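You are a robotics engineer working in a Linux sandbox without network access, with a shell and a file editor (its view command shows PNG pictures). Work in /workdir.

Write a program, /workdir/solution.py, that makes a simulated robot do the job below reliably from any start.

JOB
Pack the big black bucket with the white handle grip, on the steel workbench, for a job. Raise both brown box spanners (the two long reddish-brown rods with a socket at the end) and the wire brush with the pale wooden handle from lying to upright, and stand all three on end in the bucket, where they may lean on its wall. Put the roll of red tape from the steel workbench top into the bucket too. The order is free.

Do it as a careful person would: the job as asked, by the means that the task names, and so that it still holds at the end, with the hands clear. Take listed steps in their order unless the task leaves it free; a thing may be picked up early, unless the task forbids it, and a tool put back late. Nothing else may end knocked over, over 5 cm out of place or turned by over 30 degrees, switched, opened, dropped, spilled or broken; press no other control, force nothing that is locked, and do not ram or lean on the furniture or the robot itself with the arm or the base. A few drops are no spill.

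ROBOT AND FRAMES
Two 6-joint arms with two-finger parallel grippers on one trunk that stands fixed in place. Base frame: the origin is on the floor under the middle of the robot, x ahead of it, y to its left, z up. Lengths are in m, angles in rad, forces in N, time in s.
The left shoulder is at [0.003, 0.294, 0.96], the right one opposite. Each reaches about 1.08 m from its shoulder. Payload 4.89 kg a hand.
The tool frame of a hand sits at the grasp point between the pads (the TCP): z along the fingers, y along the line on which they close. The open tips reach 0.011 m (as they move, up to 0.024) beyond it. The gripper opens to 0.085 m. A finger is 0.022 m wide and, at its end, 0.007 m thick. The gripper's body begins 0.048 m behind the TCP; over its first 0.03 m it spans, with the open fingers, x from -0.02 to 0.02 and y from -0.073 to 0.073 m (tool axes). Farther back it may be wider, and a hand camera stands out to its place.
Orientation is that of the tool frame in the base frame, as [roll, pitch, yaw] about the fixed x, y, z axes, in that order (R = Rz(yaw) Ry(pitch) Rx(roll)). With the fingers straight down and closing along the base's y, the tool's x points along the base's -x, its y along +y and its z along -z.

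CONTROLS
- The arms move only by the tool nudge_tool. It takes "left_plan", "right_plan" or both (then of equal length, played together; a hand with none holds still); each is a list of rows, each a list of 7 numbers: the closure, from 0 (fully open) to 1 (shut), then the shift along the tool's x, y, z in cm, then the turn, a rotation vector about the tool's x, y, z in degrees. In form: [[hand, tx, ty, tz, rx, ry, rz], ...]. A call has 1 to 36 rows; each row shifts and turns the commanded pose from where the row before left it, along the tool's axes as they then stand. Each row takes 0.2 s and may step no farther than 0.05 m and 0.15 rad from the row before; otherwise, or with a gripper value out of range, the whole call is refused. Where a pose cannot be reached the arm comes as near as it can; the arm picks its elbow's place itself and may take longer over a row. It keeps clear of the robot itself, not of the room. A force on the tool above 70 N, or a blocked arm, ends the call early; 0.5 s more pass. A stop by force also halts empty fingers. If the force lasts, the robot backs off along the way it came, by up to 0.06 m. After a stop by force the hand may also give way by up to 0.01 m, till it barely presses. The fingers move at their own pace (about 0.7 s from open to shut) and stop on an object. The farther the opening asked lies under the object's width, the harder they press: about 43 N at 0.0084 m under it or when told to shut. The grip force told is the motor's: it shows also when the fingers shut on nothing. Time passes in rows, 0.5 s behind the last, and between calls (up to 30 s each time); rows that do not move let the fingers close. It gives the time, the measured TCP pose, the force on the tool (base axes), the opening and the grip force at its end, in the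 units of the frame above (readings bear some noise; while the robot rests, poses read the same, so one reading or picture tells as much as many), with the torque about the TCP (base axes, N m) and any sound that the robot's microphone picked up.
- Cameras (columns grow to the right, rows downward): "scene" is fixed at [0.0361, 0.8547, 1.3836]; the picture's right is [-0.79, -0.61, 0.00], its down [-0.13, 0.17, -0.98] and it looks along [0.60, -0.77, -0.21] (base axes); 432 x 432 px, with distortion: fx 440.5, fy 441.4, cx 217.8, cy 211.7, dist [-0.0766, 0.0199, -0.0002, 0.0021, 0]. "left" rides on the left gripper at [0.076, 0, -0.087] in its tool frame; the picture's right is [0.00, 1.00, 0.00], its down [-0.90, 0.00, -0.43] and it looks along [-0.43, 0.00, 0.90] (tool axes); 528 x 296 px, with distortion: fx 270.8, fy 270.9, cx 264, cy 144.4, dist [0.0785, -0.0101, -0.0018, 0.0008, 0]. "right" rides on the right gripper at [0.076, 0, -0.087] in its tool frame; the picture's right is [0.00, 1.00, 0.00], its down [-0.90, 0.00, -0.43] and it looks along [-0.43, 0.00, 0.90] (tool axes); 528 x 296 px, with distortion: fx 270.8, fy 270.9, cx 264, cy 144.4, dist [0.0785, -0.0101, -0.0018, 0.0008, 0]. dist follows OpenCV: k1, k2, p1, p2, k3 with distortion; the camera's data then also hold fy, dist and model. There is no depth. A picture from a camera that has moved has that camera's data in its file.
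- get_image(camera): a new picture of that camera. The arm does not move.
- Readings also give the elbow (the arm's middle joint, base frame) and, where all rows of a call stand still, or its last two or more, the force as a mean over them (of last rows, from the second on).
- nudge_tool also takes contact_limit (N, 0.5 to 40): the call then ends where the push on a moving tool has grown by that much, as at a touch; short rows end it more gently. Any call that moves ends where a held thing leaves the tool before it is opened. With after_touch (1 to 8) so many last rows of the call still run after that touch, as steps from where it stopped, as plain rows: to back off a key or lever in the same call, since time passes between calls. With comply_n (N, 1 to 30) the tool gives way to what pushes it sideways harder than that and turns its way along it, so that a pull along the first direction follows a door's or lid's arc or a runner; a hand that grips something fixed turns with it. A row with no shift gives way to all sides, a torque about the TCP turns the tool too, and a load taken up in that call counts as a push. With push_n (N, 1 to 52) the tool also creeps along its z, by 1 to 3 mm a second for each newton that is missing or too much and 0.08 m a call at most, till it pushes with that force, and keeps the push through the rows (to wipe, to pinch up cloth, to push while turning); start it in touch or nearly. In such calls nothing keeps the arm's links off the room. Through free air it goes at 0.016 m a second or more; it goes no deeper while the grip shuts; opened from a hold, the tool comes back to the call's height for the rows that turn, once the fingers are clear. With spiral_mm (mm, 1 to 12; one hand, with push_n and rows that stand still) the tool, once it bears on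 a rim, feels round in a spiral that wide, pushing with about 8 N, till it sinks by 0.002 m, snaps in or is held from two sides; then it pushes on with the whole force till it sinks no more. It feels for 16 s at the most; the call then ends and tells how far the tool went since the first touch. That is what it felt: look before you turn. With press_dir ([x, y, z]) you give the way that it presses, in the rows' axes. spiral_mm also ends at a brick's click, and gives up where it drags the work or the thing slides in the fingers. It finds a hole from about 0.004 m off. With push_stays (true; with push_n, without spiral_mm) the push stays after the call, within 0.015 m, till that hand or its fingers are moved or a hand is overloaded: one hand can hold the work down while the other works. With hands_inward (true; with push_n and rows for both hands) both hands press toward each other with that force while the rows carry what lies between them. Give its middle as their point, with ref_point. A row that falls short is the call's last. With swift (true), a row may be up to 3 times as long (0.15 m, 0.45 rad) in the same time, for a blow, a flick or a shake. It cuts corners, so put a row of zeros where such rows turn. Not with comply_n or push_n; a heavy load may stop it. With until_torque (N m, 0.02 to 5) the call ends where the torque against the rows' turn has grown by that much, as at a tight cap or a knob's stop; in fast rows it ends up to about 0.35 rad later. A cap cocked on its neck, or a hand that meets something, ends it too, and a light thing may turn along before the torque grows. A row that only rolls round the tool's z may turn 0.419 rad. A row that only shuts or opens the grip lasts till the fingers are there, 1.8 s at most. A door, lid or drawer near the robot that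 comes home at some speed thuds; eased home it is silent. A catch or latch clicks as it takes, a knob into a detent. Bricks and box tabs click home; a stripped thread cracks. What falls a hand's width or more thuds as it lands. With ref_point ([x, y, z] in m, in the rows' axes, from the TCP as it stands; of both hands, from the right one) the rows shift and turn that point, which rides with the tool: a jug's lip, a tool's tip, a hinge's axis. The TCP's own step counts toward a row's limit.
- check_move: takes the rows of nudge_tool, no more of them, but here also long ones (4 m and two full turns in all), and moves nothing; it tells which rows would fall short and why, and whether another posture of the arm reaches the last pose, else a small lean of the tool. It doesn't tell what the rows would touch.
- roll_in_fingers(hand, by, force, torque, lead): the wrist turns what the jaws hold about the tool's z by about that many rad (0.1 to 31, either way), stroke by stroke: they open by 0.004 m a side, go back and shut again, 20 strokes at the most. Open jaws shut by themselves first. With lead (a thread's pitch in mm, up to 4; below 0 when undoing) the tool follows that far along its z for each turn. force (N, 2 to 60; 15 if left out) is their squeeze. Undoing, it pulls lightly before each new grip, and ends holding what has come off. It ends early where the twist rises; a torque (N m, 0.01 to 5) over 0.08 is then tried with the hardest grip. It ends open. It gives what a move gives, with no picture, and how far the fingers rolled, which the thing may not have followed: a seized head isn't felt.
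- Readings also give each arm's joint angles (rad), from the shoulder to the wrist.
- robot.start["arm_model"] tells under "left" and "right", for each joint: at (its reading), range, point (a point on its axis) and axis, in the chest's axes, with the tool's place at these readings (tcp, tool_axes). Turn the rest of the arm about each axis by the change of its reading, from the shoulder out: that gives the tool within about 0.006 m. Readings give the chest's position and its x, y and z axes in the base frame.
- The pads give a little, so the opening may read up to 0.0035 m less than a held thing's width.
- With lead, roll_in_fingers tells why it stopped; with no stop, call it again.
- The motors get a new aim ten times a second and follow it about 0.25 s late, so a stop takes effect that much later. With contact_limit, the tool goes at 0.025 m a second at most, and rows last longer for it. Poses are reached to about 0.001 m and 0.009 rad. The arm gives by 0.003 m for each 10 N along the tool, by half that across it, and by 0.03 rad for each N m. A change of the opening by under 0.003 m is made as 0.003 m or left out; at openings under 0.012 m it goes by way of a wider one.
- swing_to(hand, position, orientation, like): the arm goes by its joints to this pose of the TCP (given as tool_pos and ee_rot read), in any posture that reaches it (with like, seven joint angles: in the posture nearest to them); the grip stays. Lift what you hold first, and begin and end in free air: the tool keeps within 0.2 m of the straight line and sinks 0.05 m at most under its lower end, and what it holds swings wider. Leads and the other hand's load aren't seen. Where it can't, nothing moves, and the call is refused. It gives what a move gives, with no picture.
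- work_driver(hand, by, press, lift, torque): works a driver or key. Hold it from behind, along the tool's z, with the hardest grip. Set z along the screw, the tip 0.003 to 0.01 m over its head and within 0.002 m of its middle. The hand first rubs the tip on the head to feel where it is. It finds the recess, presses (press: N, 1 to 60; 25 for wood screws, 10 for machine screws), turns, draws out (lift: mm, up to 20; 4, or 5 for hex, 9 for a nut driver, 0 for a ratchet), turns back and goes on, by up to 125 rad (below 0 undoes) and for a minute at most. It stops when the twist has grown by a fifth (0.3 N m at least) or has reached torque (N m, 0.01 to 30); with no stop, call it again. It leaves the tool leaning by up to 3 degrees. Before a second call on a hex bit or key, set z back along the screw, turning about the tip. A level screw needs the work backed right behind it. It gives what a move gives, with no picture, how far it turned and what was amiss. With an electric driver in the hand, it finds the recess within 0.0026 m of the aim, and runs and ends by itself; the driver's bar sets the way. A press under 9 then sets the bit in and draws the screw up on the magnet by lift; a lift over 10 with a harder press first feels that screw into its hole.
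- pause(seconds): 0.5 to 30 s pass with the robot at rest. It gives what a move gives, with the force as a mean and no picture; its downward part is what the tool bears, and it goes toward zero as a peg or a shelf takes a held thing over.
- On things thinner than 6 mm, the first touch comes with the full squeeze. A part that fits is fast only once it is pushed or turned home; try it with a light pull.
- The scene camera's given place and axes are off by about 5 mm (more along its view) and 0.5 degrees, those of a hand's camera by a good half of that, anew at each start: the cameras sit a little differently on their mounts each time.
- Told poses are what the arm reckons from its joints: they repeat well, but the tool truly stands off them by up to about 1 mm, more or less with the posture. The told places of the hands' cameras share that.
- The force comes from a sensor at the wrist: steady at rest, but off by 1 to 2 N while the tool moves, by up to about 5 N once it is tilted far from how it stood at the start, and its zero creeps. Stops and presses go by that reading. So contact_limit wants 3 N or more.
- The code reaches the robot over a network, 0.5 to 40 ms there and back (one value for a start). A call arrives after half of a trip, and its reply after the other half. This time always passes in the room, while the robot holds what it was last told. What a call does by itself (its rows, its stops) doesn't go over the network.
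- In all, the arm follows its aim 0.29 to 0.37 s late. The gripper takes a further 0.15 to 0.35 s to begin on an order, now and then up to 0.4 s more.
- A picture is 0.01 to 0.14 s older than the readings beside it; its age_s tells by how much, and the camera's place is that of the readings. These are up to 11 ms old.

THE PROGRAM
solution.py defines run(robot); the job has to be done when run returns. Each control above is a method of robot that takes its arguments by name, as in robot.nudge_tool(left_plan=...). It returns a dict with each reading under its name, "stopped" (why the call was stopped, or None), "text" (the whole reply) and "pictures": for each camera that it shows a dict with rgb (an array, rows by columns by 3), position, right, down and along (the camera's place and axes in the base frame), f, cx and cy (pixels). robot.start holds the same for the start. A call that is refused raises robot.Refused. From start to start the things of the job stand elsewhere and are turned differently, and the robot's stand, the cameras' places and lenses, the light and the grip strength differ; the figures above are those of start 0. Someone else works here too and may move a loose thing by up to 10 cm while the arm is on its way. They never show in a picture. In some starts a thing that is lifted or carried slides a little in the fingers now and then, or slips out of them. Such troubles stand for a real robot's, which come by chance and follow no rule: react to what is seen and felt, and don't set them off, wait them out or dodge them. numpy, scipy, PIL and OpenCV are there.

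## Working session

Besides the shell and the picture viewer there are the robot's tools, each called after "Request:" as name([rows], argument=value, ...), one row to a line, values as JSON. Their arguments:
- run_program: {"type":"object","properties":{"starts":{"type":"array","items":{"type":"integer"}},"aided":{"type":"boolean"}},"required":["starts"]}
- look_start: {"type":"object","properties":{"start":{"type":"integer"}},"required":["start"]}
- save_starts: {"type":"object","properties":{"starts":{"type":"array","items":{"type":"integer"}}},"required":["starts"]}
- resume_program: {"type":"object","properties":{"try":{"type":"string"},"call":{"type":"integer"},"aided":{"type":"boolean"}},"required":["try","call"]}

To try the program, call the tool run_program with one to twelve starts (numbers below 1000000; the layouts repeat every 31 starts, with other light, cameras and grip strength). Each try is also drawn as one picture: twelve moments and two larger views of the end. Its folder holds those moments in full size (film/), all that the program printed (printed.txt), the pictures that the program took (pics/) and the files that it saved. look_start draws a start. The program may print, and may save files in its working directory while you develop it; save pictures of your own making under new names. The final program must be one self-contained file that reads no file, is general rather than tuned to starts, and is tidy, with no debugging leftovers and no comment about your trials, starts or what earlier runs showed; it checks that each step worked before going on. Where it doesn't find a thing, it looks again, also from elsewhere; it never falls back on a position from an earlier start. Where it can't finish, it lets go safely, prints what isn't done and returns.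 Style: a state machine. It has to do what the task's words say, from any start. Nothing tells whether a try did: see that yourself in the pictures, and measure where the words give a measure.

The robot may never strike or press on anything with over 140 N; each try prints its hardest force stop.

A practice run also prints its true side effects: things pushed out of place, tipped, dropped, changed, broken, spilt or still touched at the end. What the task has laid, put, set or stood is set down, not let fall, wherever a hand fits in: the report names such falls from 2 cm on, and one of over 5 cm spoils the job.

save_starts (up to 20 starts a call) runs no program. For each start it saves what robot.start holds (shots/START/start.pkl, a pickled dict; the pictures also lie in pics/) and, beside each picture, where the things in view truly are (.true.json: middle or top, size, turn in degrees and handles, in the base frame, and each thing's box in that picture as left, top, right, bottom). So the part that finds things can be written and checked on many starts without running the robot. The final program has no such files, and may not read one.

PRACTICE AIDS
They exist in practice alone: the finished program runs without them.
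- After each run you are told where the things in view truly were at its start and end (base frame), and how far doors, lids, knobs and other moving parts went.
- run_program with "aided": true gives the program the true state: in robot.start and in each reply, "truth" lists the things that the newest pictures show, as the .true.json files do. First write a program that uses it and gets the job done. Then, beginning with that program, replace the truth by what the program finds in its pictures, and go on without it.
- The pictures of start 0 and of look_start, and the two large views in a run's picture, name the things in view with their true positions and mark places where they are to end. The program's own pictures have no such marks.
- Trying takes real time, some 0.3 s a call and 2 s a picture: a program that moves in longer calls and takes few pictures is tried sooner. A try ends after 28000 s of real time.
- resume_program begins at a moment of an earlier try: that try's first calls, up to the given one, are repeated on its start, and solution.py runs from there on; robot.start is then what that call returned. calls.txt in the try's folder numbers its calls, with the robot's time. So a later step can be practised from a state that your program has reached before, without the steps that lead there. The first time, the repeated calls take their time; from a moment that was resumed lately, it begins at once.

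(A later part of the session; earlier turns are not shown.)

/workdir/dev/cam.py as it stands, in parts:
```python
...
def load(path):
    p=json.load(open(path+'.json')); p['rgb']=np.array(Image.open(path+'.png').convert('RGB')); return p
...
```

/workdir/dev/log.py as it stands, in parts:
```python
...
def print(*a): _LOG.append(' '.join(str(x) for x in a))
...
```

Request:
run_program(starts=[3,7,8,11,13,15], aided=true)

```text
start 3: the program ran to its end; ended at 536 s after 224 calls; force stops 0; side effects: none; picture: runs/015_start3/film.png
truly, at the start (base frame, m): box spanner middle [0.729, -0.455, 0.865], turned -109.0 degrees; bucket middle [0.71, 0.31, 0.982], turned -90.0 degrees; box spanner middle [0.738, -0.131, 0.865], turned -75.0 degrees; wire brush middle [0.632, -0.132, 0.87], turned -83.0 degrees; insulating tape middle [0.805, 0.093, 0.859], turned 19.0 degrees; bucket handle middle [0.577, 0.31, 1.088], turned to 93.0 degrees (shut 93.0, open -93.0)
truly, at the end (base frame, m): box spanner middle [0.756, 0.241, 1.006], turned 124.0 degrees; bucket middle [0.71, 0.311, 0.982], turned -89.0 degrees; box spanner middle [0.795, 0.336, 1.007], turned -160.0 degrees; wire brush middle [0.712, 0.405, 0.984], turned -90.0 degrees; insulating tape middle [0.684, 0.295, 0.863], turned -33.0 degrees; bucket handle middle [0.577, 0.31, 1.088], turned to 93.0 degrees (shut 93.0, open -93.0)
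truly, parts that move: bucket handle turns from 93 (shut) to -93 (open) degrees: 93 at the start, 93 to 93 on the way, 93 at the end; bench vice jaw slides from 0 (shut) to 80 (open) mm: 60 at the start, 60 to 60 on the way, 60 at the end; ball valve lever turns from 0 (shut) to 90 (open) degrees: 0 at the start, 0 to 0 on the way, 0 at the end; carton flap turns from -90 (shut) to 172 (open) degrees: 115.6 at the start, 20 to 115.6 on the way, 20 at the end; bench vice screw turns from 0 (shut) to 4800 (open) degrees: 3600 at the start, 3600 to 3600 on the way, 3600 at the end; carton flap turns from -90 (shut) to 172 (open) degrees: 115.6 at the start, 115.6 to 115.6 on the way, 115.6 at the end; carton flap turns from -90 (shut) to 172 (open) degrees: 125.5 at the start, 125.5 to 125.5 on the way, 125.5 at the end
packed 4 setbacks 5

start 7: the program ran to its end; ended at 1071 s after 482 calls; force stops 0; side effects: none; picture: runs/015_start7/film.png
truly, at the start (base frame, m): box spanner middle [0.76, -0.415, 0.865], turned -90.0 degrees; bucket middle [0.66, 0.36, 0.982], turned -90.0 degrees; box spanner middle [0.76, -0.085, 0.865], turned -90.0 degrees; wire brush middle [0.615, -0.164, 0.87], turned 79.0 degrees; insulating tape middle [0.609, 0.105, 0.859], turned 170.0 degrees; bucket handle middle [0.527, 0.36, 1.088], turned to 93.0 degrees (shut 93.0, open -93.0)
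truly, at the end (base frame, m): box spanner middle [0.707, 0.287, 1.007], turned 118.0 degrees; bucket middle [0.66, 0.36, 0.982], turned -90.0 degrees; box spanner middle [0.762, 0.339, 1.009], turned -9.0 degrees; wire brush middle [0.665, 0.418, 0.986], turned -90.0 degrees; insulating tape middle [0.638, 0.343, 0.863], turned 63.0 degrees; bucket handle middle [0.527, 0.36, 1.088], turned to 93.0 degrees (shut 93.0, open -93.0); bench vice jaw middle [0.614, -0.68, 0.953], slid to 0.06 (shut 0.0, open 0.08)
truly, parts that move: bucket handle turns from 93 (shut) to -93 (open) degrees: 93 at the start, 93 to 93 on the way, 93 at the end; bench vice jaw slides from 0 (shut) to 80 (open) mm: 60 at the start, 60 to 60 on the way, 60 at the end; ball valve lever turns from 0 (shut) to 90 (open) degrees: 0 at the start, 0 to 0 on the way, 0 at the end; carton flap turns from -90 (shut) to 172 (open) degrees: 115.6 at the start, 20 to 115.6 on the way, 115.6 at the end; bench vice screw turns from 0 (shut) to 4800 (open) degrees: 3600 at the start, 3600 to 3600 on the way, 3600 at the end; carton flap turns from -90 (shut) to 172 (open) degrees: 115.6 at the start, 115.6 to 115.6 on the way, 115.6 at the end; carton flap turns from -90 (shut) to 172 (open) degrees: 125.5 at the start, 125.5 to 125.5 on the way, 125.5 at the end
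packed 4 setbacks 11

start 8: the program ran to its end; ended at 496 s after 214 calls; force stops 0; side effects: none; picture: runs/015_start8/film.png
truly, at the start (base frame, m): box spanner middle [0.814, -0.474, 0.865], turned -106.0 degrees; bucket middle [0.76, 0.31, 0.982], turned -90.0 degrees; box spanner middle [0.86, -0.135, 0.865], turned -90.0 degrees; wire brush middle [0.71, -0.189, 0.87], turned 97.0 degrees; insulating tape middle [0.718, 0.035, 0.859], turned 90.0 degrees; bucket handle middle [0.627, 0.31, 1.088], turned to 93.0 degrees (shut 93.0, open -93.0)
truly, at the end (base frame, m): box spanner middle [0.761, 0.392, 1.005], turned -91.0 degrees; bucket middle [0.758, 0.309, 0.982], turned -91.0 degrees; box spanner middle [0.843, 0.33, 1.007], turned -166.0 degrees; wire brush middle [0.807, 0.227, 0.985], turned 119.0 degrees; insulating tape middle [0.723, 0.3, 0.863], turned 0.0 degrees; bucket handle middle [0.626, 0.312, 1.088], turned to 93.0 degrees (shut 93.0, open -93.0)
truly, parts that move: bucket handle turns from 93 (shut) to -93 (open) degrees: 93 at the start, 93 to 93 on the way, 93 at the end; bench vice jaw slides from 0 (shut) to 80 (open) mm: 60 at the start, 60 to 60 on the way, 60 at the end; ball valve lever turns from 0 (shut) to 90 (open) degrees: 0 at the start, 0 to 0 on the way, 0 at the end; left workbench drawer slides from 0 (shut) to 360 (open) mm: 0 at the start, 0 to 0 on the way, 0 at the end; right workbench drawer slides from 0 (shut) to 360 (open) mm: 0 at the start, 0 to 0 on the way, 0 at the end; carton flap turns from -90 (shut) to 172 (open) degrees: 115.6 at the start, 20 to 115.6 on the way, 115.6 at the end; bench vice screw turns from 0 (shut) to 4800 (open) degrees: 3600 at the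 start, 3600 to 3600 on the way, 3600 at the end; carton flap turns from -90 (shut) to 172 (open) degrees: 115.6 at the start, 115.6 to 115.6 on the way, 115.6 at the end
packed 4 setbacks 2

start 11: the program ran to its end; ended at 434 s after 180 calls; force stops 0; side effects: none; picture: runs/015_start11/film.png
truly, at the start (base frame, m): box spanner middle [0.71, -0.397, 0.865], turned -119.0 degrees; bucket middle [0.71, 0.41, 0.982], turned -90.0 degrees; box spanner middle [0.81, -0.035, 0.865], turned -90.0 degrees; wire brush middle [0.665, -0.094, 0.87], turned 96.0 degrees; insulating tape middle [0.635, 0.108, 0.859], turned 168.0 degrees; bucket handle middle [0.577, 0.41, 1.088], turned to 93.0 degrees (shut 93.0, open -93.0)
truly, at the end (base frame, m): box spanner middle [0.713, 0.496, 1.006], turned -89.0 degrees; bucket middle [0.71, 0.41, 0.982], turned -90.0 degrees; box spanner middle [0.798, 0.429, 1.007], turned 14.0 degrees; wire brush middle [0.761, 0.328, 0.985], turned 120.0 degrees; insulating tape middle [0.689, 0.391, 0.863], turned 91.0 degrees; bucket handle middle [0.578, 0.41, 1.088], turned to 93.0 degrees (shut 93.0, open -93.0)
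truly, parts that move: bucket handle turns from 93 (shut) to -93 (open) degrees: 93 at the start, 93 to 93 on the way, 93 at the end; bench vice jaw slides from 0 (shut) to 80 (open) mm: 60 at the start, 60 to 60 on the way, 60 at the end; ball valve lever turns from 0 (shut) to 90 (open) degrees: 0 at the start, 0 to 0 on the way, 0 at the end; right workbench drawer slides from 0 (shut) to 360 (open) mm: 0 at the start, 0 to 0 on the way, 0 at the end; left workbench drawer slides from 0 (shut) to 360 (open) mm: 0 at the start, 0 to 0 on the way, 0 at the end; carton flap turns from -90 (shut) to 172 (open) degrees: 115.6 at the start, 20 to 115.6 on the way, 115.6 at the end; bench vice screw turns from 0 (shut) to 4800 (open) degrees: 3600 at the start, 3600 to 3600 on the way, 3600 at the end; carton flap turns from -90 (shut) to 172 (open) degrees: 115.6 at the start, 115.6 to 115.6 on the way, 115.6 at the end
packed 4 setbacks 0

start 13: the program ran to its end; ended at 703 s after 298 calls; force stops 0; side effects: none; picture: runs/015_start13/film.png
truly, at the start (base frame, m): box spanner middle [0.76, -0.465, 0.865], turned -90.0 degrees; bucket middle [0.66, 0.31, 0.982], turned -90.0 degrees; box spanner middle [0.72, -0.107, 0.865], turned -82.0 degrees; wire brush middle [0.606, -0.111, 0.87], turned -97.0 degrees; insulating tape middle [0.604, 0.114, 0.859], turned -148.0 degrees; bucket handle middle [0.527, 0.31, 1.088], turned to 93.0 degrees (shut 93.0, open -93.0)
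truly, at the end (base frame, m): box spanner middle [0.661, 0.398, 1.007], turned -93.0 degrees; bucket middle [0.66, 0.311, 0.982], turned -90.0 degrees; box spanner middle [0.705, 0.235, 1.007], turned -59.0 degrees; wire brush middle [0.732, 0.326, 0.985], turned -170.0 degrees; insulating tape middle [0.629, 0.291, 0.863], turned -106.0 degrees; bucket handle middle [0.527, 0.311, 1.088], turned to 93.0 degrees (shut 93.0, open -93.0)
truly, parts that move: bucket handle turns from 93 (shut) to -93 (open) degrees: 93 at the start, 93 to 93 on the way, 93 at the end; bench vice jaw slides from 0 (shut) to 80 (open) mm: 60 at the start, 60 to 60 on the way, 60 at the end; ball valve lever turns from 0 (shut) to 90 (open) degrees: 0 at the start, 0 to 0 on the way, 0 at the end; carton flap turns from -90 (shut) to 172 (open) degrees: 115.6 at the start, 20 to 115.6 on the way, 20 at the end; carton flap turns from -90 (shut) to 172 (open) degrees: 115.6 at the start, 115.6 to 115.6 on the way, 115.6 at the end; carton flap turns from -90 (shut) to 172 (open) degrees: 125.5 at the start, 125.5 to 125.5 on the way, 125.5 at the end; bench vice screw turns from 0 (shut) to 4800 (open) degrees: 3600 at the start, 3600 to 3600 on the way, 3600 at the end
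packed 4 setbacks 7

start 15: the program ran to its end; ended at 570 s after 243 calls; force stops 0; side effects: none; picture: runs/015_start15/film.png
truly, at the start (base frame, m): box spanner middle [0.772, -0.511, 0.865], turned -119.0 degrees; bucket middle [0.71, 0.36, 0.982], turned -90.0 degrees; box spanner middle [0.81, -0.085, 0.865], turned -90.0 degrees; wire brush middle [0.688, -0.12, 0.87], turned -99.0 degrees; insulating tape middle [0.677, 0.084, 0.859], turned -161.0 degrees; bucket handle middle [0.577, 0.36, 1.088], turned to 93.0 degrees (shut 93.0, open -93.0)
truly, at the end (base frame, m): box spanner middle [0.711, 0.445, 1.006], turned -92.0 degrees; bucket middle [0.71, 0.36, 0.982], turned -90.0 degrees; box spanner middle [0.794, 0.385, 1.007], turned -164.0 degrees; wire brush middle [0.758, 0.281, 0.984], turned 120.0 degrees; insulating tape middle [0.679, 0.349, 0.863], turned 130.0 degrees; bucket handle middle [0.577, 0.36, 1.088], turned to 93.0 degrees (shut 93.0, open -93.0)
truly, parts that move: bucket handle turns from 93 (shut) to -93 (open) degrees: 93 at the start, 93 to 93 on the way, 93 at the end; bench vice jaw slides from 0 (shut) to 80 (open) mm: 60 at the start, 60 to 60 on the way, 60 at the end; ball valve lever turns from 0 (shut) to 90 (open) degrees: 0 at the start, 0 to 0 on the way, 0 at the end; carton flap turns from -90 (shut) to 172 (open) degrees: 115.6 at the start, 20 to 115.6 on the way, 20 at the end; bench vice screw turns from 0 (shut) to 4800 (open) degrees: 3600 at the start, 3600 to 3600 on the way, 3600 at the end; carton flap turns from -90 (shut) to 172 (open) degrees: 115.6 at the start, 115.6 to 115.6 on the way, 115.6 at the end; carton flap turns from -90 (shut) to 172 (open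) degrees: 125.5 at the start, 125.5 to 125.5 on the way, 125.5 at the end
packed 4 setbacks 2
```

```bash
cd /workdir; python3 - <<'EOF'
import json,glob
seen=set()
for s in (3,11,15):
  for f in glob.glob(f'shots/{s}/pics/*.true.json'):
    for t in json.load(open(f))['things']:
        if 'carton' in t['name']:
            k=(s,t['name'],str(t.get('centre')),str({a:b for a,b in t.items() if a not in('name','centre','box','size')})[:150])
            if k not in seen: seen.add(k); print(k)
EOF
ls runs/015_start3; for s in 3 7 8 11 13 15; do echo "== $s"; grep -B1 "Setback" runs/015_start$s/log.txt | grep -v '^--' | grep -v '!!' | cut -c1-130; done
```

```text
calls.txt
film
film.png
log.txt
pics
printed.txt
shots.pkl
solution.py
== 3
== 7
Setback: stopped in row 5 (right hand): the held thing left the tool; the commanded pose is now the measured one
Setback: stopped in row 5 (left hand): the held thing left the tool; the commanded pose is now the measured one
[207 474s] way [  0.74    0.341   1.037 165.    -39.   ] room 0.000
Setback: the spanner does not go into the bucket the way it is held
[237 538s] way [  0.732   0.323   1.037 150.    -39.   ] room -0.002
Setback: the spanner does not go into the bucket the way it is held
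[267 600s] way [  0.74    0.341   1.037 165.    -39.   ] room -0.003
Setback: the spanner does not go into the bucket the way it is held
Setback: stopped in row 6 (left hand): the held thing left the tool; the commanded pose is now the measured one
[322 715s] way [  0.739   0.341   1.037 165.    -39.   ] room -0.000
Setback: the spanner does not go into the bucket the way it is held
[352 780s] way [  0.74    0.341   1.037 165.    -39.   ] room -0.001
Setback: the spanner does not go into the bucket the way it is held
[382 844s] way [  0.74    0.341   1.037 165.    -39.   ] room 0.000
Setback: the spanner does not go into the bucket the way it is held
[412 906s] way [  0.739   0.341   1.037 165.    -39.   ] room -0.001
Setback: the spanner does not go into the bucket the way it is held
   ~~ call 441 ['heard: thud']
Setback: stopped in row 8 (left hand): the held thing left the tool; the commanded pose is now the measured one
== 8
[113 262s] close None
Setback: the spanner at (0.81, -0.47) is no longer there
   ~~ call 180 ['heard: thud']
Setback: stopped in row 6 (right hand): the held thing left the tool; the commanded pose is now the measured one
== 11
== 13
   ~~ call 40 ['heard: thud']
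Setback: stopped in row 9 (left hand): the held thing left the tool; the commanded pose is now the measured one
   ~~ call 111 ['heard: thud']
Setback: stopped in row 9 (left hand): the held thing left the tool; the commanded pose is now the measured one
   ~~ call 184 ['heard: thud']
Setback: stopped in row 8 (right hand): the held thing left the tool; the commanded pose is now the measured one
[198 462s] close None
Setback: the brush at (0.71, -0.39) is no longer there
== 15
   ~~ call 134 ['heard: thud']
Setback: stopped in row 8 (left hand): the held thing left the tool; the commanded pose is now the measured one
[161 365s] laid [-0.0003  0.0002  0.0473  0.0115  0.1681] True 0.0
Setback: the spanner is not in the fingers
```

```bash
cd /workdir && python3 - <<'EOF'
import json,glob,pickle
seen=set()
for s in range(0,31):
  for f in glob.glob(f'shots/{s}/pics/*.true.json'):
    for t in json.load(open(f))['things']:
        if 'carton' in t['name'] and len(seen)<6:
            k=(s,t['name'],str(t.get('centre')),str({a:b for a,b in t.items() if a not in('name','centre','box','size')})[:150])
            if k not in seen: seen.add(k); print(k)
EOF
grep -v "^\[[0-9]* [0-9]*s\] \(bucket\|inspect\|survey\|choose\|approach\|grip\|recover\)" runs/015_start3/log.txt | cut -c1-170 | sed -n '1,200p' | grep -n "over\|close\|plan\|seat" | head -60
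```

```text
8:[16 34s] plan right tape at (0.81, 0.09)  [  0.805   0.092   0.875 255.    -15.   ] place 0.0 open 0.08 room 0.046 fingers 0.014 -> tape at (0.68, -0.09) 0
9:[19 42s] over tape at (0.81, 0.09) 0 s0.72 ['tape at (0.81, 0.09) 0 s0.72']
10:[21 48s] close tape at (0.81, 0.09) [0. 2. 0.] 0 s0.68
18:[35 77s] over tape at (0.68, -0.09) 0 s0.72 ['tape at (0.68, -0.10) 0 s0.73']
19:[37 83s] close tape at (0.68, -0.09) [-0.  1.  0.] 0 s0.69
38:[62 139s] plan right spanner at (0.73, -0.46)  [  0.727  -0.458   0.879 251.2    20.   ] place 0.0 open 0.044 room 0.267 fingers 0.021 -> spanner at (0.71, -0.36) 450
39:[65 147s] over spanner at (0.73, -0.46) 71 s0.76 ['spanner at (0.73, -0.45) 71 s0.76']
40:[67 153s] close spanner at (0.73, -0.46) [-1.  0.  0.] 71 s0.91
45:[72 161s] seat 2 fit 1.00 [ 1. -0. -2.]
49:[81 181s] over spanner at (0.71, -0.36) 450 s0.84 ['spanner at (0.71, -0.36) 90 s0.84']
50:[83 189s] close spanner at (0.71, -0.36) [-0. -0.  0.] 450 s0.81
54:[87 195s] seat 2 fit 0.91 [-4.  0.  5.]
59:[89 202s] seat -0 fit 0.88 [-9.  0. 12.]
63:[91 211s] seat -10 fit 0.78 [-3.  0. 12.]
69:[94 215s] seat -4 fit 0.90 [-4.  0.  1.]
73:[97 225s] seat -10 fit 0.78 [ 4.  0. -1.]
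78:[100 228s] seat -4 fit 0.90 [-4.  0.  1.]
81:[103 238s] seat -10 fit 0.80 [ 4.  0. -1.]
86:[106 242s] seat -4 fit 0.91 [-4.  0.  1.]
89:[109 251s] seat -10 fit 0.79 [ 4.  0. -1.]
94:[112 255s] seat -4 fit 0.87 [-4.  0.  1.]
97:[115 264s] seat -8 fit 0.81 [ 3.  0. -0.]
107:[132 302s] plan right brush at (0.62, -0.13)  [  0.615  -0.107   0.891 101.6    20.   ] place -0.028 open 0.05 room 0.169 fingers 0.023 -> brush at (0.72, -0.39) 285
108:[135 308s] over brush at (0.62, -0.13) 281 s0.83 ['brush at (0.62, -0.13) 281 s0.83', 'brush at (0.70, -0.00) 285 s0.47']
109:[137 315s] close brush at (0.62, -0.13) [0. 0. 0.] 281 s0.78
113:[142 324s] seat -2 fit 0.77 [-0.  0.  2.]
117:[151 344s] over brush at (0.73, -0.39) 285 s0.82 ['brush at (0.73, -0.39) 285 s0.82']
118:[153 351s] close brush at (0.73, -0.39) [0. 0. 0.] 285 s0.49
122:[157 358s] seat -0 fit 0.74 [-2.  0.  4.]
127:[159 363s] seat 4 fit 0.61 [-5.  0.  5.]
131:[161 372s] seat 0 fit 0.81 [-4.  0.  6.]
142:[179 416s] plan right spanner at (0.74, -0.13)  [  0.737  -0.13    0.879 284.2    20.   ] place 0.0 open 0.032 room 0.129 fingers 0.007 -> spanner at (0.74, -0.30) 465
143:[182 423s] over spanner at (0.74, -0.13) 104 s0.74 ['spanner at (0.74, -0.13) 104 s0.75']
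144:[184 430s] close spanner at (0.74, -0.13) [-1. -0.  0.] 104 s0.80
148:[189 438s] seat 2 fit 0.98 [ 1. -0. -2.]
152:[198 459s] over spanner at (0.74, -0.30) 465 s0.81 ['spanner at (0.74, -0.30) 105 s0.81']
153:[200 465s] close spanner at (0.74, -0.30) [0. 0. 0.] 465 s0.79
156:[204 472s] seat 8 fit 0.69 [-9.  0.  6.]
161:[206 478s] seat 4 fit 0.92 [ 4.  0. -2.]
165:[208 487s] seat -2 fit 0.77 [ 7.  0. -2.]
171:[211 491s] seat 2 fit 1.02 [-5.  0.  4.]
175:[213 500s] seat -2 fit 0.76 [-2.  0.  3.]
```

View /workdir/runs/015_start3/film.png

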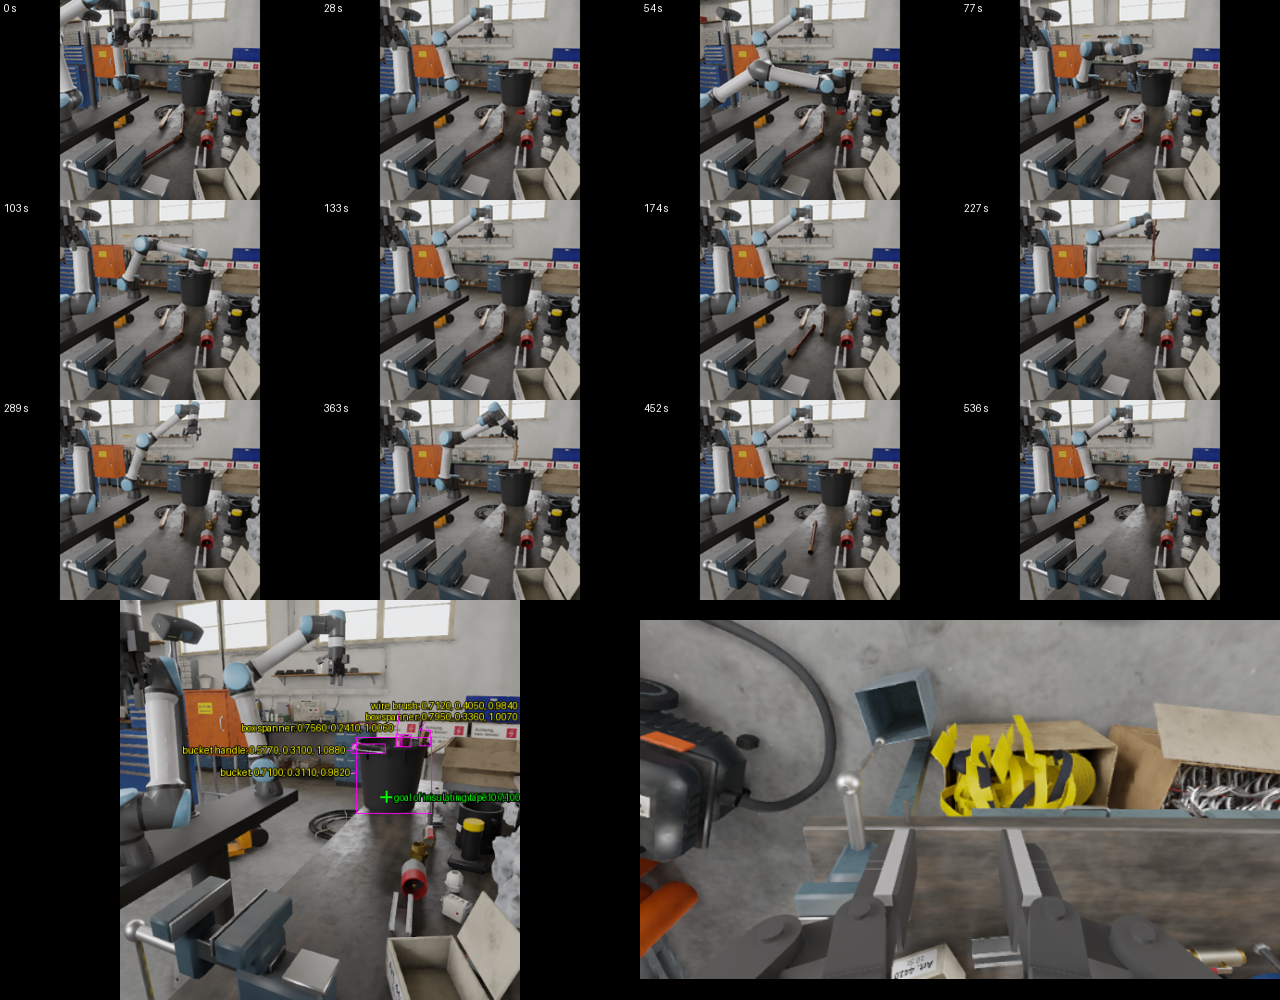

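```bash
cd /workdir && ls runs/015_start3/pics | head -5; ls runs/015_start3/film | head -20; python3 - <<'EOF'
import json,glob
for f in sorted(glob.glob('shots/*/pics/*.true.json'))[:93]:
    d=json.load(open(f))
    n=[t for t in d['things'] if 'flap' in t['name']]
    if n: print(f,[(t['centre'],{k:v for k,v in t.items() if k not in('name','centre','box','size','yaw','tilt','foot_top_z')}) for t in n]); break
else: print('no flap in start truths', set(t['name'] for t in d['things']))
EOF
sed -n '55,66p' runs/015_start3/log.txt >/dev/null; grep -A1 "seat" runs/015_start3/log.txt | sed -n '1,1p' >/dev/null; grep -h "seat\|in hand" runs/015_start{3,7,8,11,13,15}/log.txt | awk '/seat/{printf "\n%s/%s ",$4,$6} /in hand/{for(i=1;i<=NF;i++){if($i=="h")h=$(i+1); if($i=="expected")e=$(i+1); if($i=="tilt")t=$(i+1)}; printf "t%s e%s",t,e}' | tr '\n' ';' | cut -c1-2500
```

```text
000_left.json
000_left.png
000_right.json
000_right.png
000_scene.json
00_0s.png
01_28s.png
02_54s.png
03_77s.png
04_103s.png
05_133s.png
06_174s.png
07_227s.png
08_289s.png
09_363s.png
10_452s.png
11_536s.png
no flap in start truths {'insulating tape', 'wire brush', 'box spanner', 'bucket', 'bucket handle'}
t1 e0t0 e0t33 e33t33 e33t28 e33;2/1.00 t3 e0;2/0.91 t1 e0;-0/0.88 t86 e86;-10/0.78 t82 e73;-4/0.90 t95 e92;-10/0.78 t85 e76;-4/0.90 t95 e92;-10/0.80 t85 e76;-4/0.91 t95 e92;-10/0.79 t85 e76;-4/0.87 t95 e92;-8/0.81 t86 e82t79 e76;-2/0.77 t0 e0;-0/0.74 t0 e0;4/0.61 t88 e86;0/0.81 t82 e79t76 e73;2/0.98 t1 e0;8/0.69 t2 e7;4/0.92 t79 e86;-2/0.77 t75 e72;2/1.02 t89 e86;-2/0.76 t85 e82t79 e76t0 e0t34 e35t34 e34t34 e35;-0/0.96 t1 e0;4/0.83 t0 e0;4/0.90 t86 e86;-2/0.89 t82 e82t76 e76;2/0.78 t3 e0;0/0.77 t1 e0;-0/0.81 t87 e87;-0/0.82 t79 e79t77 e74;2/1.06 t0 e0;2/0.96 t36 e0;4/0.94 t41 e0;2/0.96 t35 e0;2/0.98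 t35 e0;2/0.90 t36 e0;4/0.93 t36 e0;2/0.95 t36 e0;2/0.94 t36 e0;4/0.87 t39 e0;4/0.90 t39 e0;2/0.93 t35 e0;2/0.94 t36 e0;4/0.91 t36 e0;4/0.90 t36 e0;4/0.92 t36 e0;4/0.96 t90 e86;4/0.86 t89 e85t85 e79t0 e0t1 e0t33 e33t33 e33t33 e33;6/0.73 t4 e0;-2/0.87 t1 e0;-2/0.82 t86 e86;-2/0.79 t79 e79t76 e74;4/0.98 t72 e0;10/0.80 t72 e11;2/0.97 t84 e77;2/0.83 t87 e82t84 e76;2/0.85 t4 e0;2/0.91 t1 e0;-2/0.96 t86 e86;-0/0.79 t83 e82t76 e76t1 e0t34 e35t34 e34t30 e35;-2/0.75 t0 e0;-2/0.70 t1 e0;-2/0.77 t86 e86;-2/0.77 t82 e82t75 e76;2/0.92 t1 e0;2/0.89 t1 e0;0/1.00 t86 e86;0/0.75 t83 e83t76 e76;0/0.91 t1 e0;2/0.91 t0 e0;0/0.93 t86 e86;0/0.78 t82 e82t76 e76t1 e0t179 e0t147 e33t147 e33t156 e33;6/0.72 t6 e0;2/0.91 t4 e0;2/0.96 t1 e0;4/0.89 t86 e86;-2/0.83 t82 e82t76 e76;0/0.84 t5 e0;2/0.93 t2 e0;2/1.11 t86 e86;-0/0.82 t83 e82t77 e77;-2/0.70 t178 e0;-2/0.70 t178 e0;2/0.45 t85 e86;2/0.70 t93 e79t99 e73t0 e0t0 e0t35 e35t34 e34t30 e35;0/0.78 t0 e0;-2/0.75 t2 e0;-0/0.84 t88 e86;2/0.81 t81 e79t75 e73;2/0.96 t4 e0;4/0.75 t1 e0;2/0.99 t1 e0;22/0.57 t0 e23;0/0.82 t64 e64;-2/0.71 t82 e82t75 e76;2/0.92 t5 e0;4/0.79 t5 e0;4/0.87 t87 e86;2/0.70 t83 e82t77 e76
```

```bash
cd /workdir && grep -v "^\[[0-9]* [0-9]*s\] \(bucket\|inspect\|survey\|choose\|approach\|grip\|recover\|width\|over\|close\)" runs/015_start7/log.txt | cut -c1-160 | sed -n '52,112p'
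```

```text
      in hand off [-4. -0. -4.] along -5 tilt 82 h 0.312 expected 82
[95 221s] set [ 0.0006  0.0003 -0.006   0.0986 -0.0964] True 0.0184 [-1.1, -0.5, -1.1]
      T 96 spanner [0.705, 0.292, 1.008] yaw 120.0 tilt 76 [0.853, 1.162]
      in hand off [-4. -0. -4.] along -6 tilt 76 h 0.309 expected 76
[96 221s] release
      T 101 spanner [0.706, 0.287, 1.007] yaw 118.0 tilt 74 [0.854, 1.16]
[104 240s] contents tape [-0.024, -0.015, 0.871] 0.81
[104 240s] contents spanner [[0.021, -0.032, 0.86], [0.068, -0.12, 1.137]] 0.86
[111 252s] things ['brush at (0.61, -0.17) 80 s0.88', 'spanner at (0.76, -0.09) 90 s0.71']
[111 252s] plan right brush at (0.61, -0.17)  [ 0.608 -0.198  0.891 80.2   20.   ] place -0.028 open 0.05 room 0.233 fingers 0.019 -> brush at (0.66, 0.02) 70
[118 272s] relay
[118 272s] low
      T 121 brush [0.659, 0.025, 0.955] yaw 70.0 tilt 3 [0.929, 0.982]
[121 275s] seat 2 fit 0.78 [ 5. -0.  4.]
      in hand off [ 4. -0.  3.] along 4 tilt 3 h 0.053 expected 0
[123 281s] laid [-0.0002 -0.0005 -0.0006  0.2698  0.6265] True 0.0192
      T 126 brush [0.658, 0.024, 0.87] yaw 70.0 tilt 0 [0.85, 0.89]
[134 306s] carry
      T 136 brush [0.658, 0.024, 1.06] yaw 70.0 tilt 1 [1.038, 1.081]
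[136 308s] seat 0 fit 0.77 [ 7. -0. 10.]
      in hand off [5. 1. 4.] along 7 tilt 1 h 0.043 expected 0
[136 308s] way [  0.666   0.433   1.035 270.    -33.   ] room 0.011
[137 316s] insert
      T 138 brush [0.638, 0.382, 1.312] yaw -88.0 tilt 87 [1.178, 1.446]
[138 316s] seat -0 fit 0.81 [-0. -0. 10.]
      in hand off [ 5. -1.  4.] along 7 tilt 87 h 0.268 expected 87
[138 316s] way [  0.666   0.433   1.035 270.    -33.   ] room 0.011
      T 140 brush [0.666, 0.393, 1.109] yaw -91.0 tilt 79 [0.974, 1.243]
[140 325s] seat -0 fit 0.82 [ 2. -0.  7.]
      in hand off [ 5. -0.  4.] along 6 tilt 79 h 0.269 expected 79
[141 331s] set [-0.0004 -0.0025  0.0099  0.268  -0.5753] True 0.02 [1.8, 0.9, 0.3]
      T 142 brush [0.665, 0.441, 0.986] yaw -90.0 tilt 77 [0.853, 1.12]
      in hand off [-1.  0.  7.] along 4 tilt 77 h 0.267 expected 74
[142 331s] release
      T 147 brush [0.665, 0.418, 0.986] yaw -90.0 tilt 87 [0.852, 1.12]
[150 354s] contents tape [-0.021, -0.018, 0.871] 0.81
[150 354s] contents brush [[0.001, 0.059, 0.859], [0.009, 0.057, 1.112]] 0.93
[150 354s] contents spanner [[0.019, -0.029, 0.86], [0.072, -0.116, 1.136]] 0.82
[157 367s] things ['spanner at (0.76, -0.09) 89 s0.68']
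[157 367s] plan right spanner at (0.76, -0.09)  [ 0.76  -0.087  0.879 89.2   20.   ] place 0.0 open 0.032 room 0.145 fingers 0.006 -> spanner at (0.66, -0.04) 8
[164 383s] relay
      T 167 spanner [0.657, -0.037, 1.055] yaw -95.0 tilt 0 [1.039, 1.07]
[167 387s] seat 2 fit 1.06 [-0.  0. -0.]
      in hand off [2. 0. 1.] along 2 tilt 0 h 0.031 expected 0
[169 393s] laid [ 0.0003 -0.001   0.      0.0899 -0.1183] True 0.0184
      T 172 spanner [0.657, -0.039, 0.865] yaw -95.0 tilt 0 [0.849, 0.881]
[180 418s] carry
   !! call 181 t 419.5 stopped: stopped in row 5 (left hand): the held thing left the tool; the commanded pose is now the measured one
Setback: stopped in row 5 (left hand): the held thing left the tool; the commanded pose is now the measured one
      T 187 spanner [0.65, -0.038, 0.865] yaw -95.0 tilt 36 [0.842, 0.887]
[190 438s] contents tape [-0.024, -0.015, 0.871] 0.82
[190 438s] contents brush [[0.001, 0.055, 0.859], [0.007, 0.059, 1.112]] 0.88
[190 438s] contents spanner [[0.019, -0.029, 0.86], [0.072, -0.116, 1.136]] 0.82
[190 438s] contents spanner [[-0.036, 0.02, 0.86], [0.026, -0.069, 1.134]] 0.00
[197 451s] things ['spanner at (0.65, -0.04) 85 s0.88']
[197 451s] plan left spanner at (0.65, -0.04)  [ 0.647 -0.066  0.879 85.4   40.   ] place -0.025 open 0.032 room 0.058 fingers 0.006 -> None None
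[205 471s] carry
      T 207 spanner [0.618, -0.014, 1.055] yaw -95.0 tilt 36 [1.033, 1.077]
[207 474s] seat 2 fit 0.96 [-4.  0.  5.]
      in hand off [-4.  0. -3.] along -5 tilt 36 h 0.044 expected 0
[207 474s] way [  0.74    0.341   1.037 165.    -39.   ] room 0.000
```

```bash
cd /workdir && grep -v "^\[[0-9]* [0-9]*s\] \(bucket\|inspect\|survey\|choose\|approach\|grip\|recover\|contents\)" runs/015_start13/log.txt | cut -c1-170 | sed -n '/^\[17[0-9] /,$p' | head -75; python3 - <<'EOF'
from PIL import Image, ImageChops
import numpy as np
a=Image.open('/workdir/runs/015_start3/film/00_0s.png').convert('RGB');b=Image.open('/workdir/runs/015_start3/film/11_536s.png').convert('RGB')
d=np.clip(np.abs(np.array(a,int)-np.array(b,int))*4,0,255).astype(np.uint8)
Image.fromarray(np.hstack([np.array(a),np.array(b),d])).save('/workdir/v/b.png')
EOF
```

```text
[173 412s] things ['brush at (0.70, -0.40) 264 s0.52', 'spanner at (0.76, -0.47) 90 s0.67']
[173 412s] plan right brush at (0.70, -0.40)  [  0.703  -0.375   0.891 264.2    20.   ] place -0.028 open 0.05 room 0.266 fingers 0.011 -> brush at (0.68, -0.39) 270
[176 420s] over None ['brush at (0.72, -0.41) 266 s0.53']
[176 420s] plan right spanner at (0.76, -0.47)  [  0.758  -0.469   0.879 270.4    20.   ] place 0.0 open 0.032 room 0.266 fingers 0.005 -> spanner at (0.66, -0.33) 450
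[179 423s] over spanner at (0.76, -0.47) 90 s0.73 ['spanner at (0.76, -0.47) 90 s0.74']
[181 430s] close spanner at (0.76, -0.47) [-1. -0.  0.] 90 s0.87
[183 434s] width 0.0184
[183 434s] relay
   !! call 184 t 436.2 stopped: stopped in row 8 (right hand): the held thing left the tool; the commanded pose is now the measured one
   ~~ call 184 ['heard: thud']
Setback: stopped in row 8 (right hand): the held thing left the tool; the commanded pose is now the measured one
      T 189 spanner [0.764, -0.467, 0.865] yaw -90.0 tilt 0 [0.849, 0.881]
[193 448s] things ['brush at (0.71, -0.40) 265 s0.54', 'spanner at (0.76, -0.47) 90 s0.68']
[193 448s] plan right brush at (0.71, -0.40) BACK [ 0.712 -0.376  0.878 85.2    5.   ] place -0.028 open 0.05 room 0.288 fingers 0.006 -> brush at (0.69, -0.39) 270
[196 456s] over brush at (0.71, -0.39) 266 s0.45 ['brush at (0.71, -0.39) 266 s0.45']
[198 462s] close None
Setback: the brush at (0.71, -0.39) is no longer there
[206 474s] things ['brush at (0.70, -0.40) 264 s0.51', 'spanner at (0.76, -0.47) 90 s0.63']
[206 474s] plan right brush at (0.70, -0.40)  [  0.702  -0.375   0.891 264.2    20.   ] place -0.028 open 0.05 room 0.266 fingers 0.014 -> brush at (0.68, -0.39) 270
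[209 480s] over None ['brush at (0.72, -0.41) 265 s0.55']
[209 480s] plan right spanner at (0.76, -0.47)  [  0.761  -0.469   0.879 270.4    20.   ] place 0.0 open 0.032 room 0.266 fingers 0.006 -> spanner at (0.66, -0.33) 450
[212 483s] over spanner at (0.77, -0.47) 90 s0.74 ['spanner at (0.77, -0.47) 90 s0.74']
[214 490s] close spanner at (0.77, -0.47) [0. 0. 0.] 91 s0.88
[216 494s] width 0.0184
[216 494s] relay
      T 219 spanner [0.659, -0.325, 1.055] yaw -90.0 tilt 5 [1.039, 1.072]
[219 498s] seat 0 fit 0.84 [0. 0. 0.]
      in hand off [-6.  0. -1.] along -6 tilt 5 h 0.033 expected 0
[221 504s] laid [-0.0001  0.0005  0.0006 -0.1575 -0.0038] True 0.0184
      T 224 spanner [0.659, -0.325, 0.865] yaw -90.0 tilt 0 [0.849, 0.881]
[228 518s] over spanner at (0.66, -0.32) 450 s0.78 ['spanner at (0.66, -0.33) 90 s0.78']
[230 525s] close spanner at (0.66, -0.32) [-2.  0.  0.] 451 s0.79
[232 530s] width 0.0184
[232 530s] carry
      T 234 spanner [0.656, -0.326, 1.055] yaw -90.0 tilt 2 [1.038, 1.072]
[234 532s] seat 2 fit 0.93 [ 2. -0. -3.]
      in hand off [ 3. -0.  2.] along 4 tilt 2 h 0.034 expected 0
[234 532s] way [  0.659   0.381   1.036 270.    -36.   ] room 0.020
[235 537s] insert
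      T 236 spanner [0.625, 0.319, 1.337] yaw -89.0 tilt 86 [1.181, 1.493]
[236 537s] seat 2 fit 1.11 [-0. -0. -0.]
      in hand off [ 2. -0.  3.] along 4 tilt 86 h 0.312 expected 86
[236 537s] way [  0.659   0.381   1.036 270.    -36.   ] room 0.020
      T 238 spanner [0.658, 0.345, 1.137] yaw -90.0 tilt 83 [0.981, 1.293]
[238 546s] seat -0 fit 0.82 [ 2. -0. -2.]
      in hand off [2. 0. 4.] along 4 tilt 83 h 0.312 expected 82
[239 553s] set [ 0.0012  0.0002  0.0038  0.0022 -0.612 ] True 0.0184 [0.6, 0.6, -1.6]
      T 240 spanner [0.66, 0.389, 1.008] yaw -91.0 tilt 77 [0.853, 1.163]
      in hand off [ 2. -0.  4.] along 4 tilt 77 h 0.310 expected 77
[240 553s] release
      T 245 spanner [0.661, 0.398, 1.007] yaw -93.0 tilt 74 [0.853, 1.16]
[255 589s] things ['brush at (0.70, -0.40) 264 s0.51']
[255 589s] plan right brush at (0.70, -0.40)  [ 0.703 -0.375  0.891 84.2    5.   ] place -0.028 open 0.034 room 0.288 fingers 0.007 -> brush at (0.68, -0.39) 270
[258 596s] over None ['brush at (0.71, -0.39) 266 s0.47']
[258 596s] plan right brush at (0.71, -0.39) BACK [  0.716  -0.357   0.878 266.     20.   ] place -0.028 open 0.05 room 0.266 fingers 0.008 -> brush at (0.68, -0.39) 270
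[261 605s] over brush at (0.72, -0.41) 266 s0.59 ['brush at (0.72, -0.41) 266 s0.59']
[263 611s] close brush at (0.72, -0.41) [0. 0. 0.] 266 s0.52
[265 616s] width 0.022
[265 616s] relay
[265 616s] low
      T 268 brush [0.675, -0.39, 0.953] yaw -93.0 tilt 178 [0.93, 0.975]
[268 619s] seat -2 fit 0.70 [ 3. -0. -3.]
      in hand off [-2.  0.  1.] along -1 tilt 178 h 0.045 expected 0
[270 624s] laid [-0.0003 -0.0003  0.0004  0.0591  0.1108] True 0.022
      T 273 brush [0.675, -0.39, 0.868] yaw -92.0 tilt 178 [0.845, 0.891]
[277 639s] over brush at (0.67, -0.38) 269 s0.76 ['brush at (0.67, -0.38) 269 s0.75']
[279 647s] close brush at (0.67, -0.38) [-1. -0.  0.] 269 s0.72
[281 652s] width 0.02
[281 652s] carry
      T 283 brush [0.649, -0.36, 1.058] yaw -91.0 tilt 178 [1.033, 1.082]
[283 654s] seat -2 fit 0.70 [ 5.  0. -5.]
      in hand off [ 4. -0.  6.] along 7 tilt 178 h 0.049 expected 0
[283 654s] way [  0.715   0.324   1.029 195.    -33.   ] room 0.017
[284 660s] insert
      T 285 brush [0.63, 0.31, 1.311] yaw 15.0 tilt 85 [1.177, 1.445]
```

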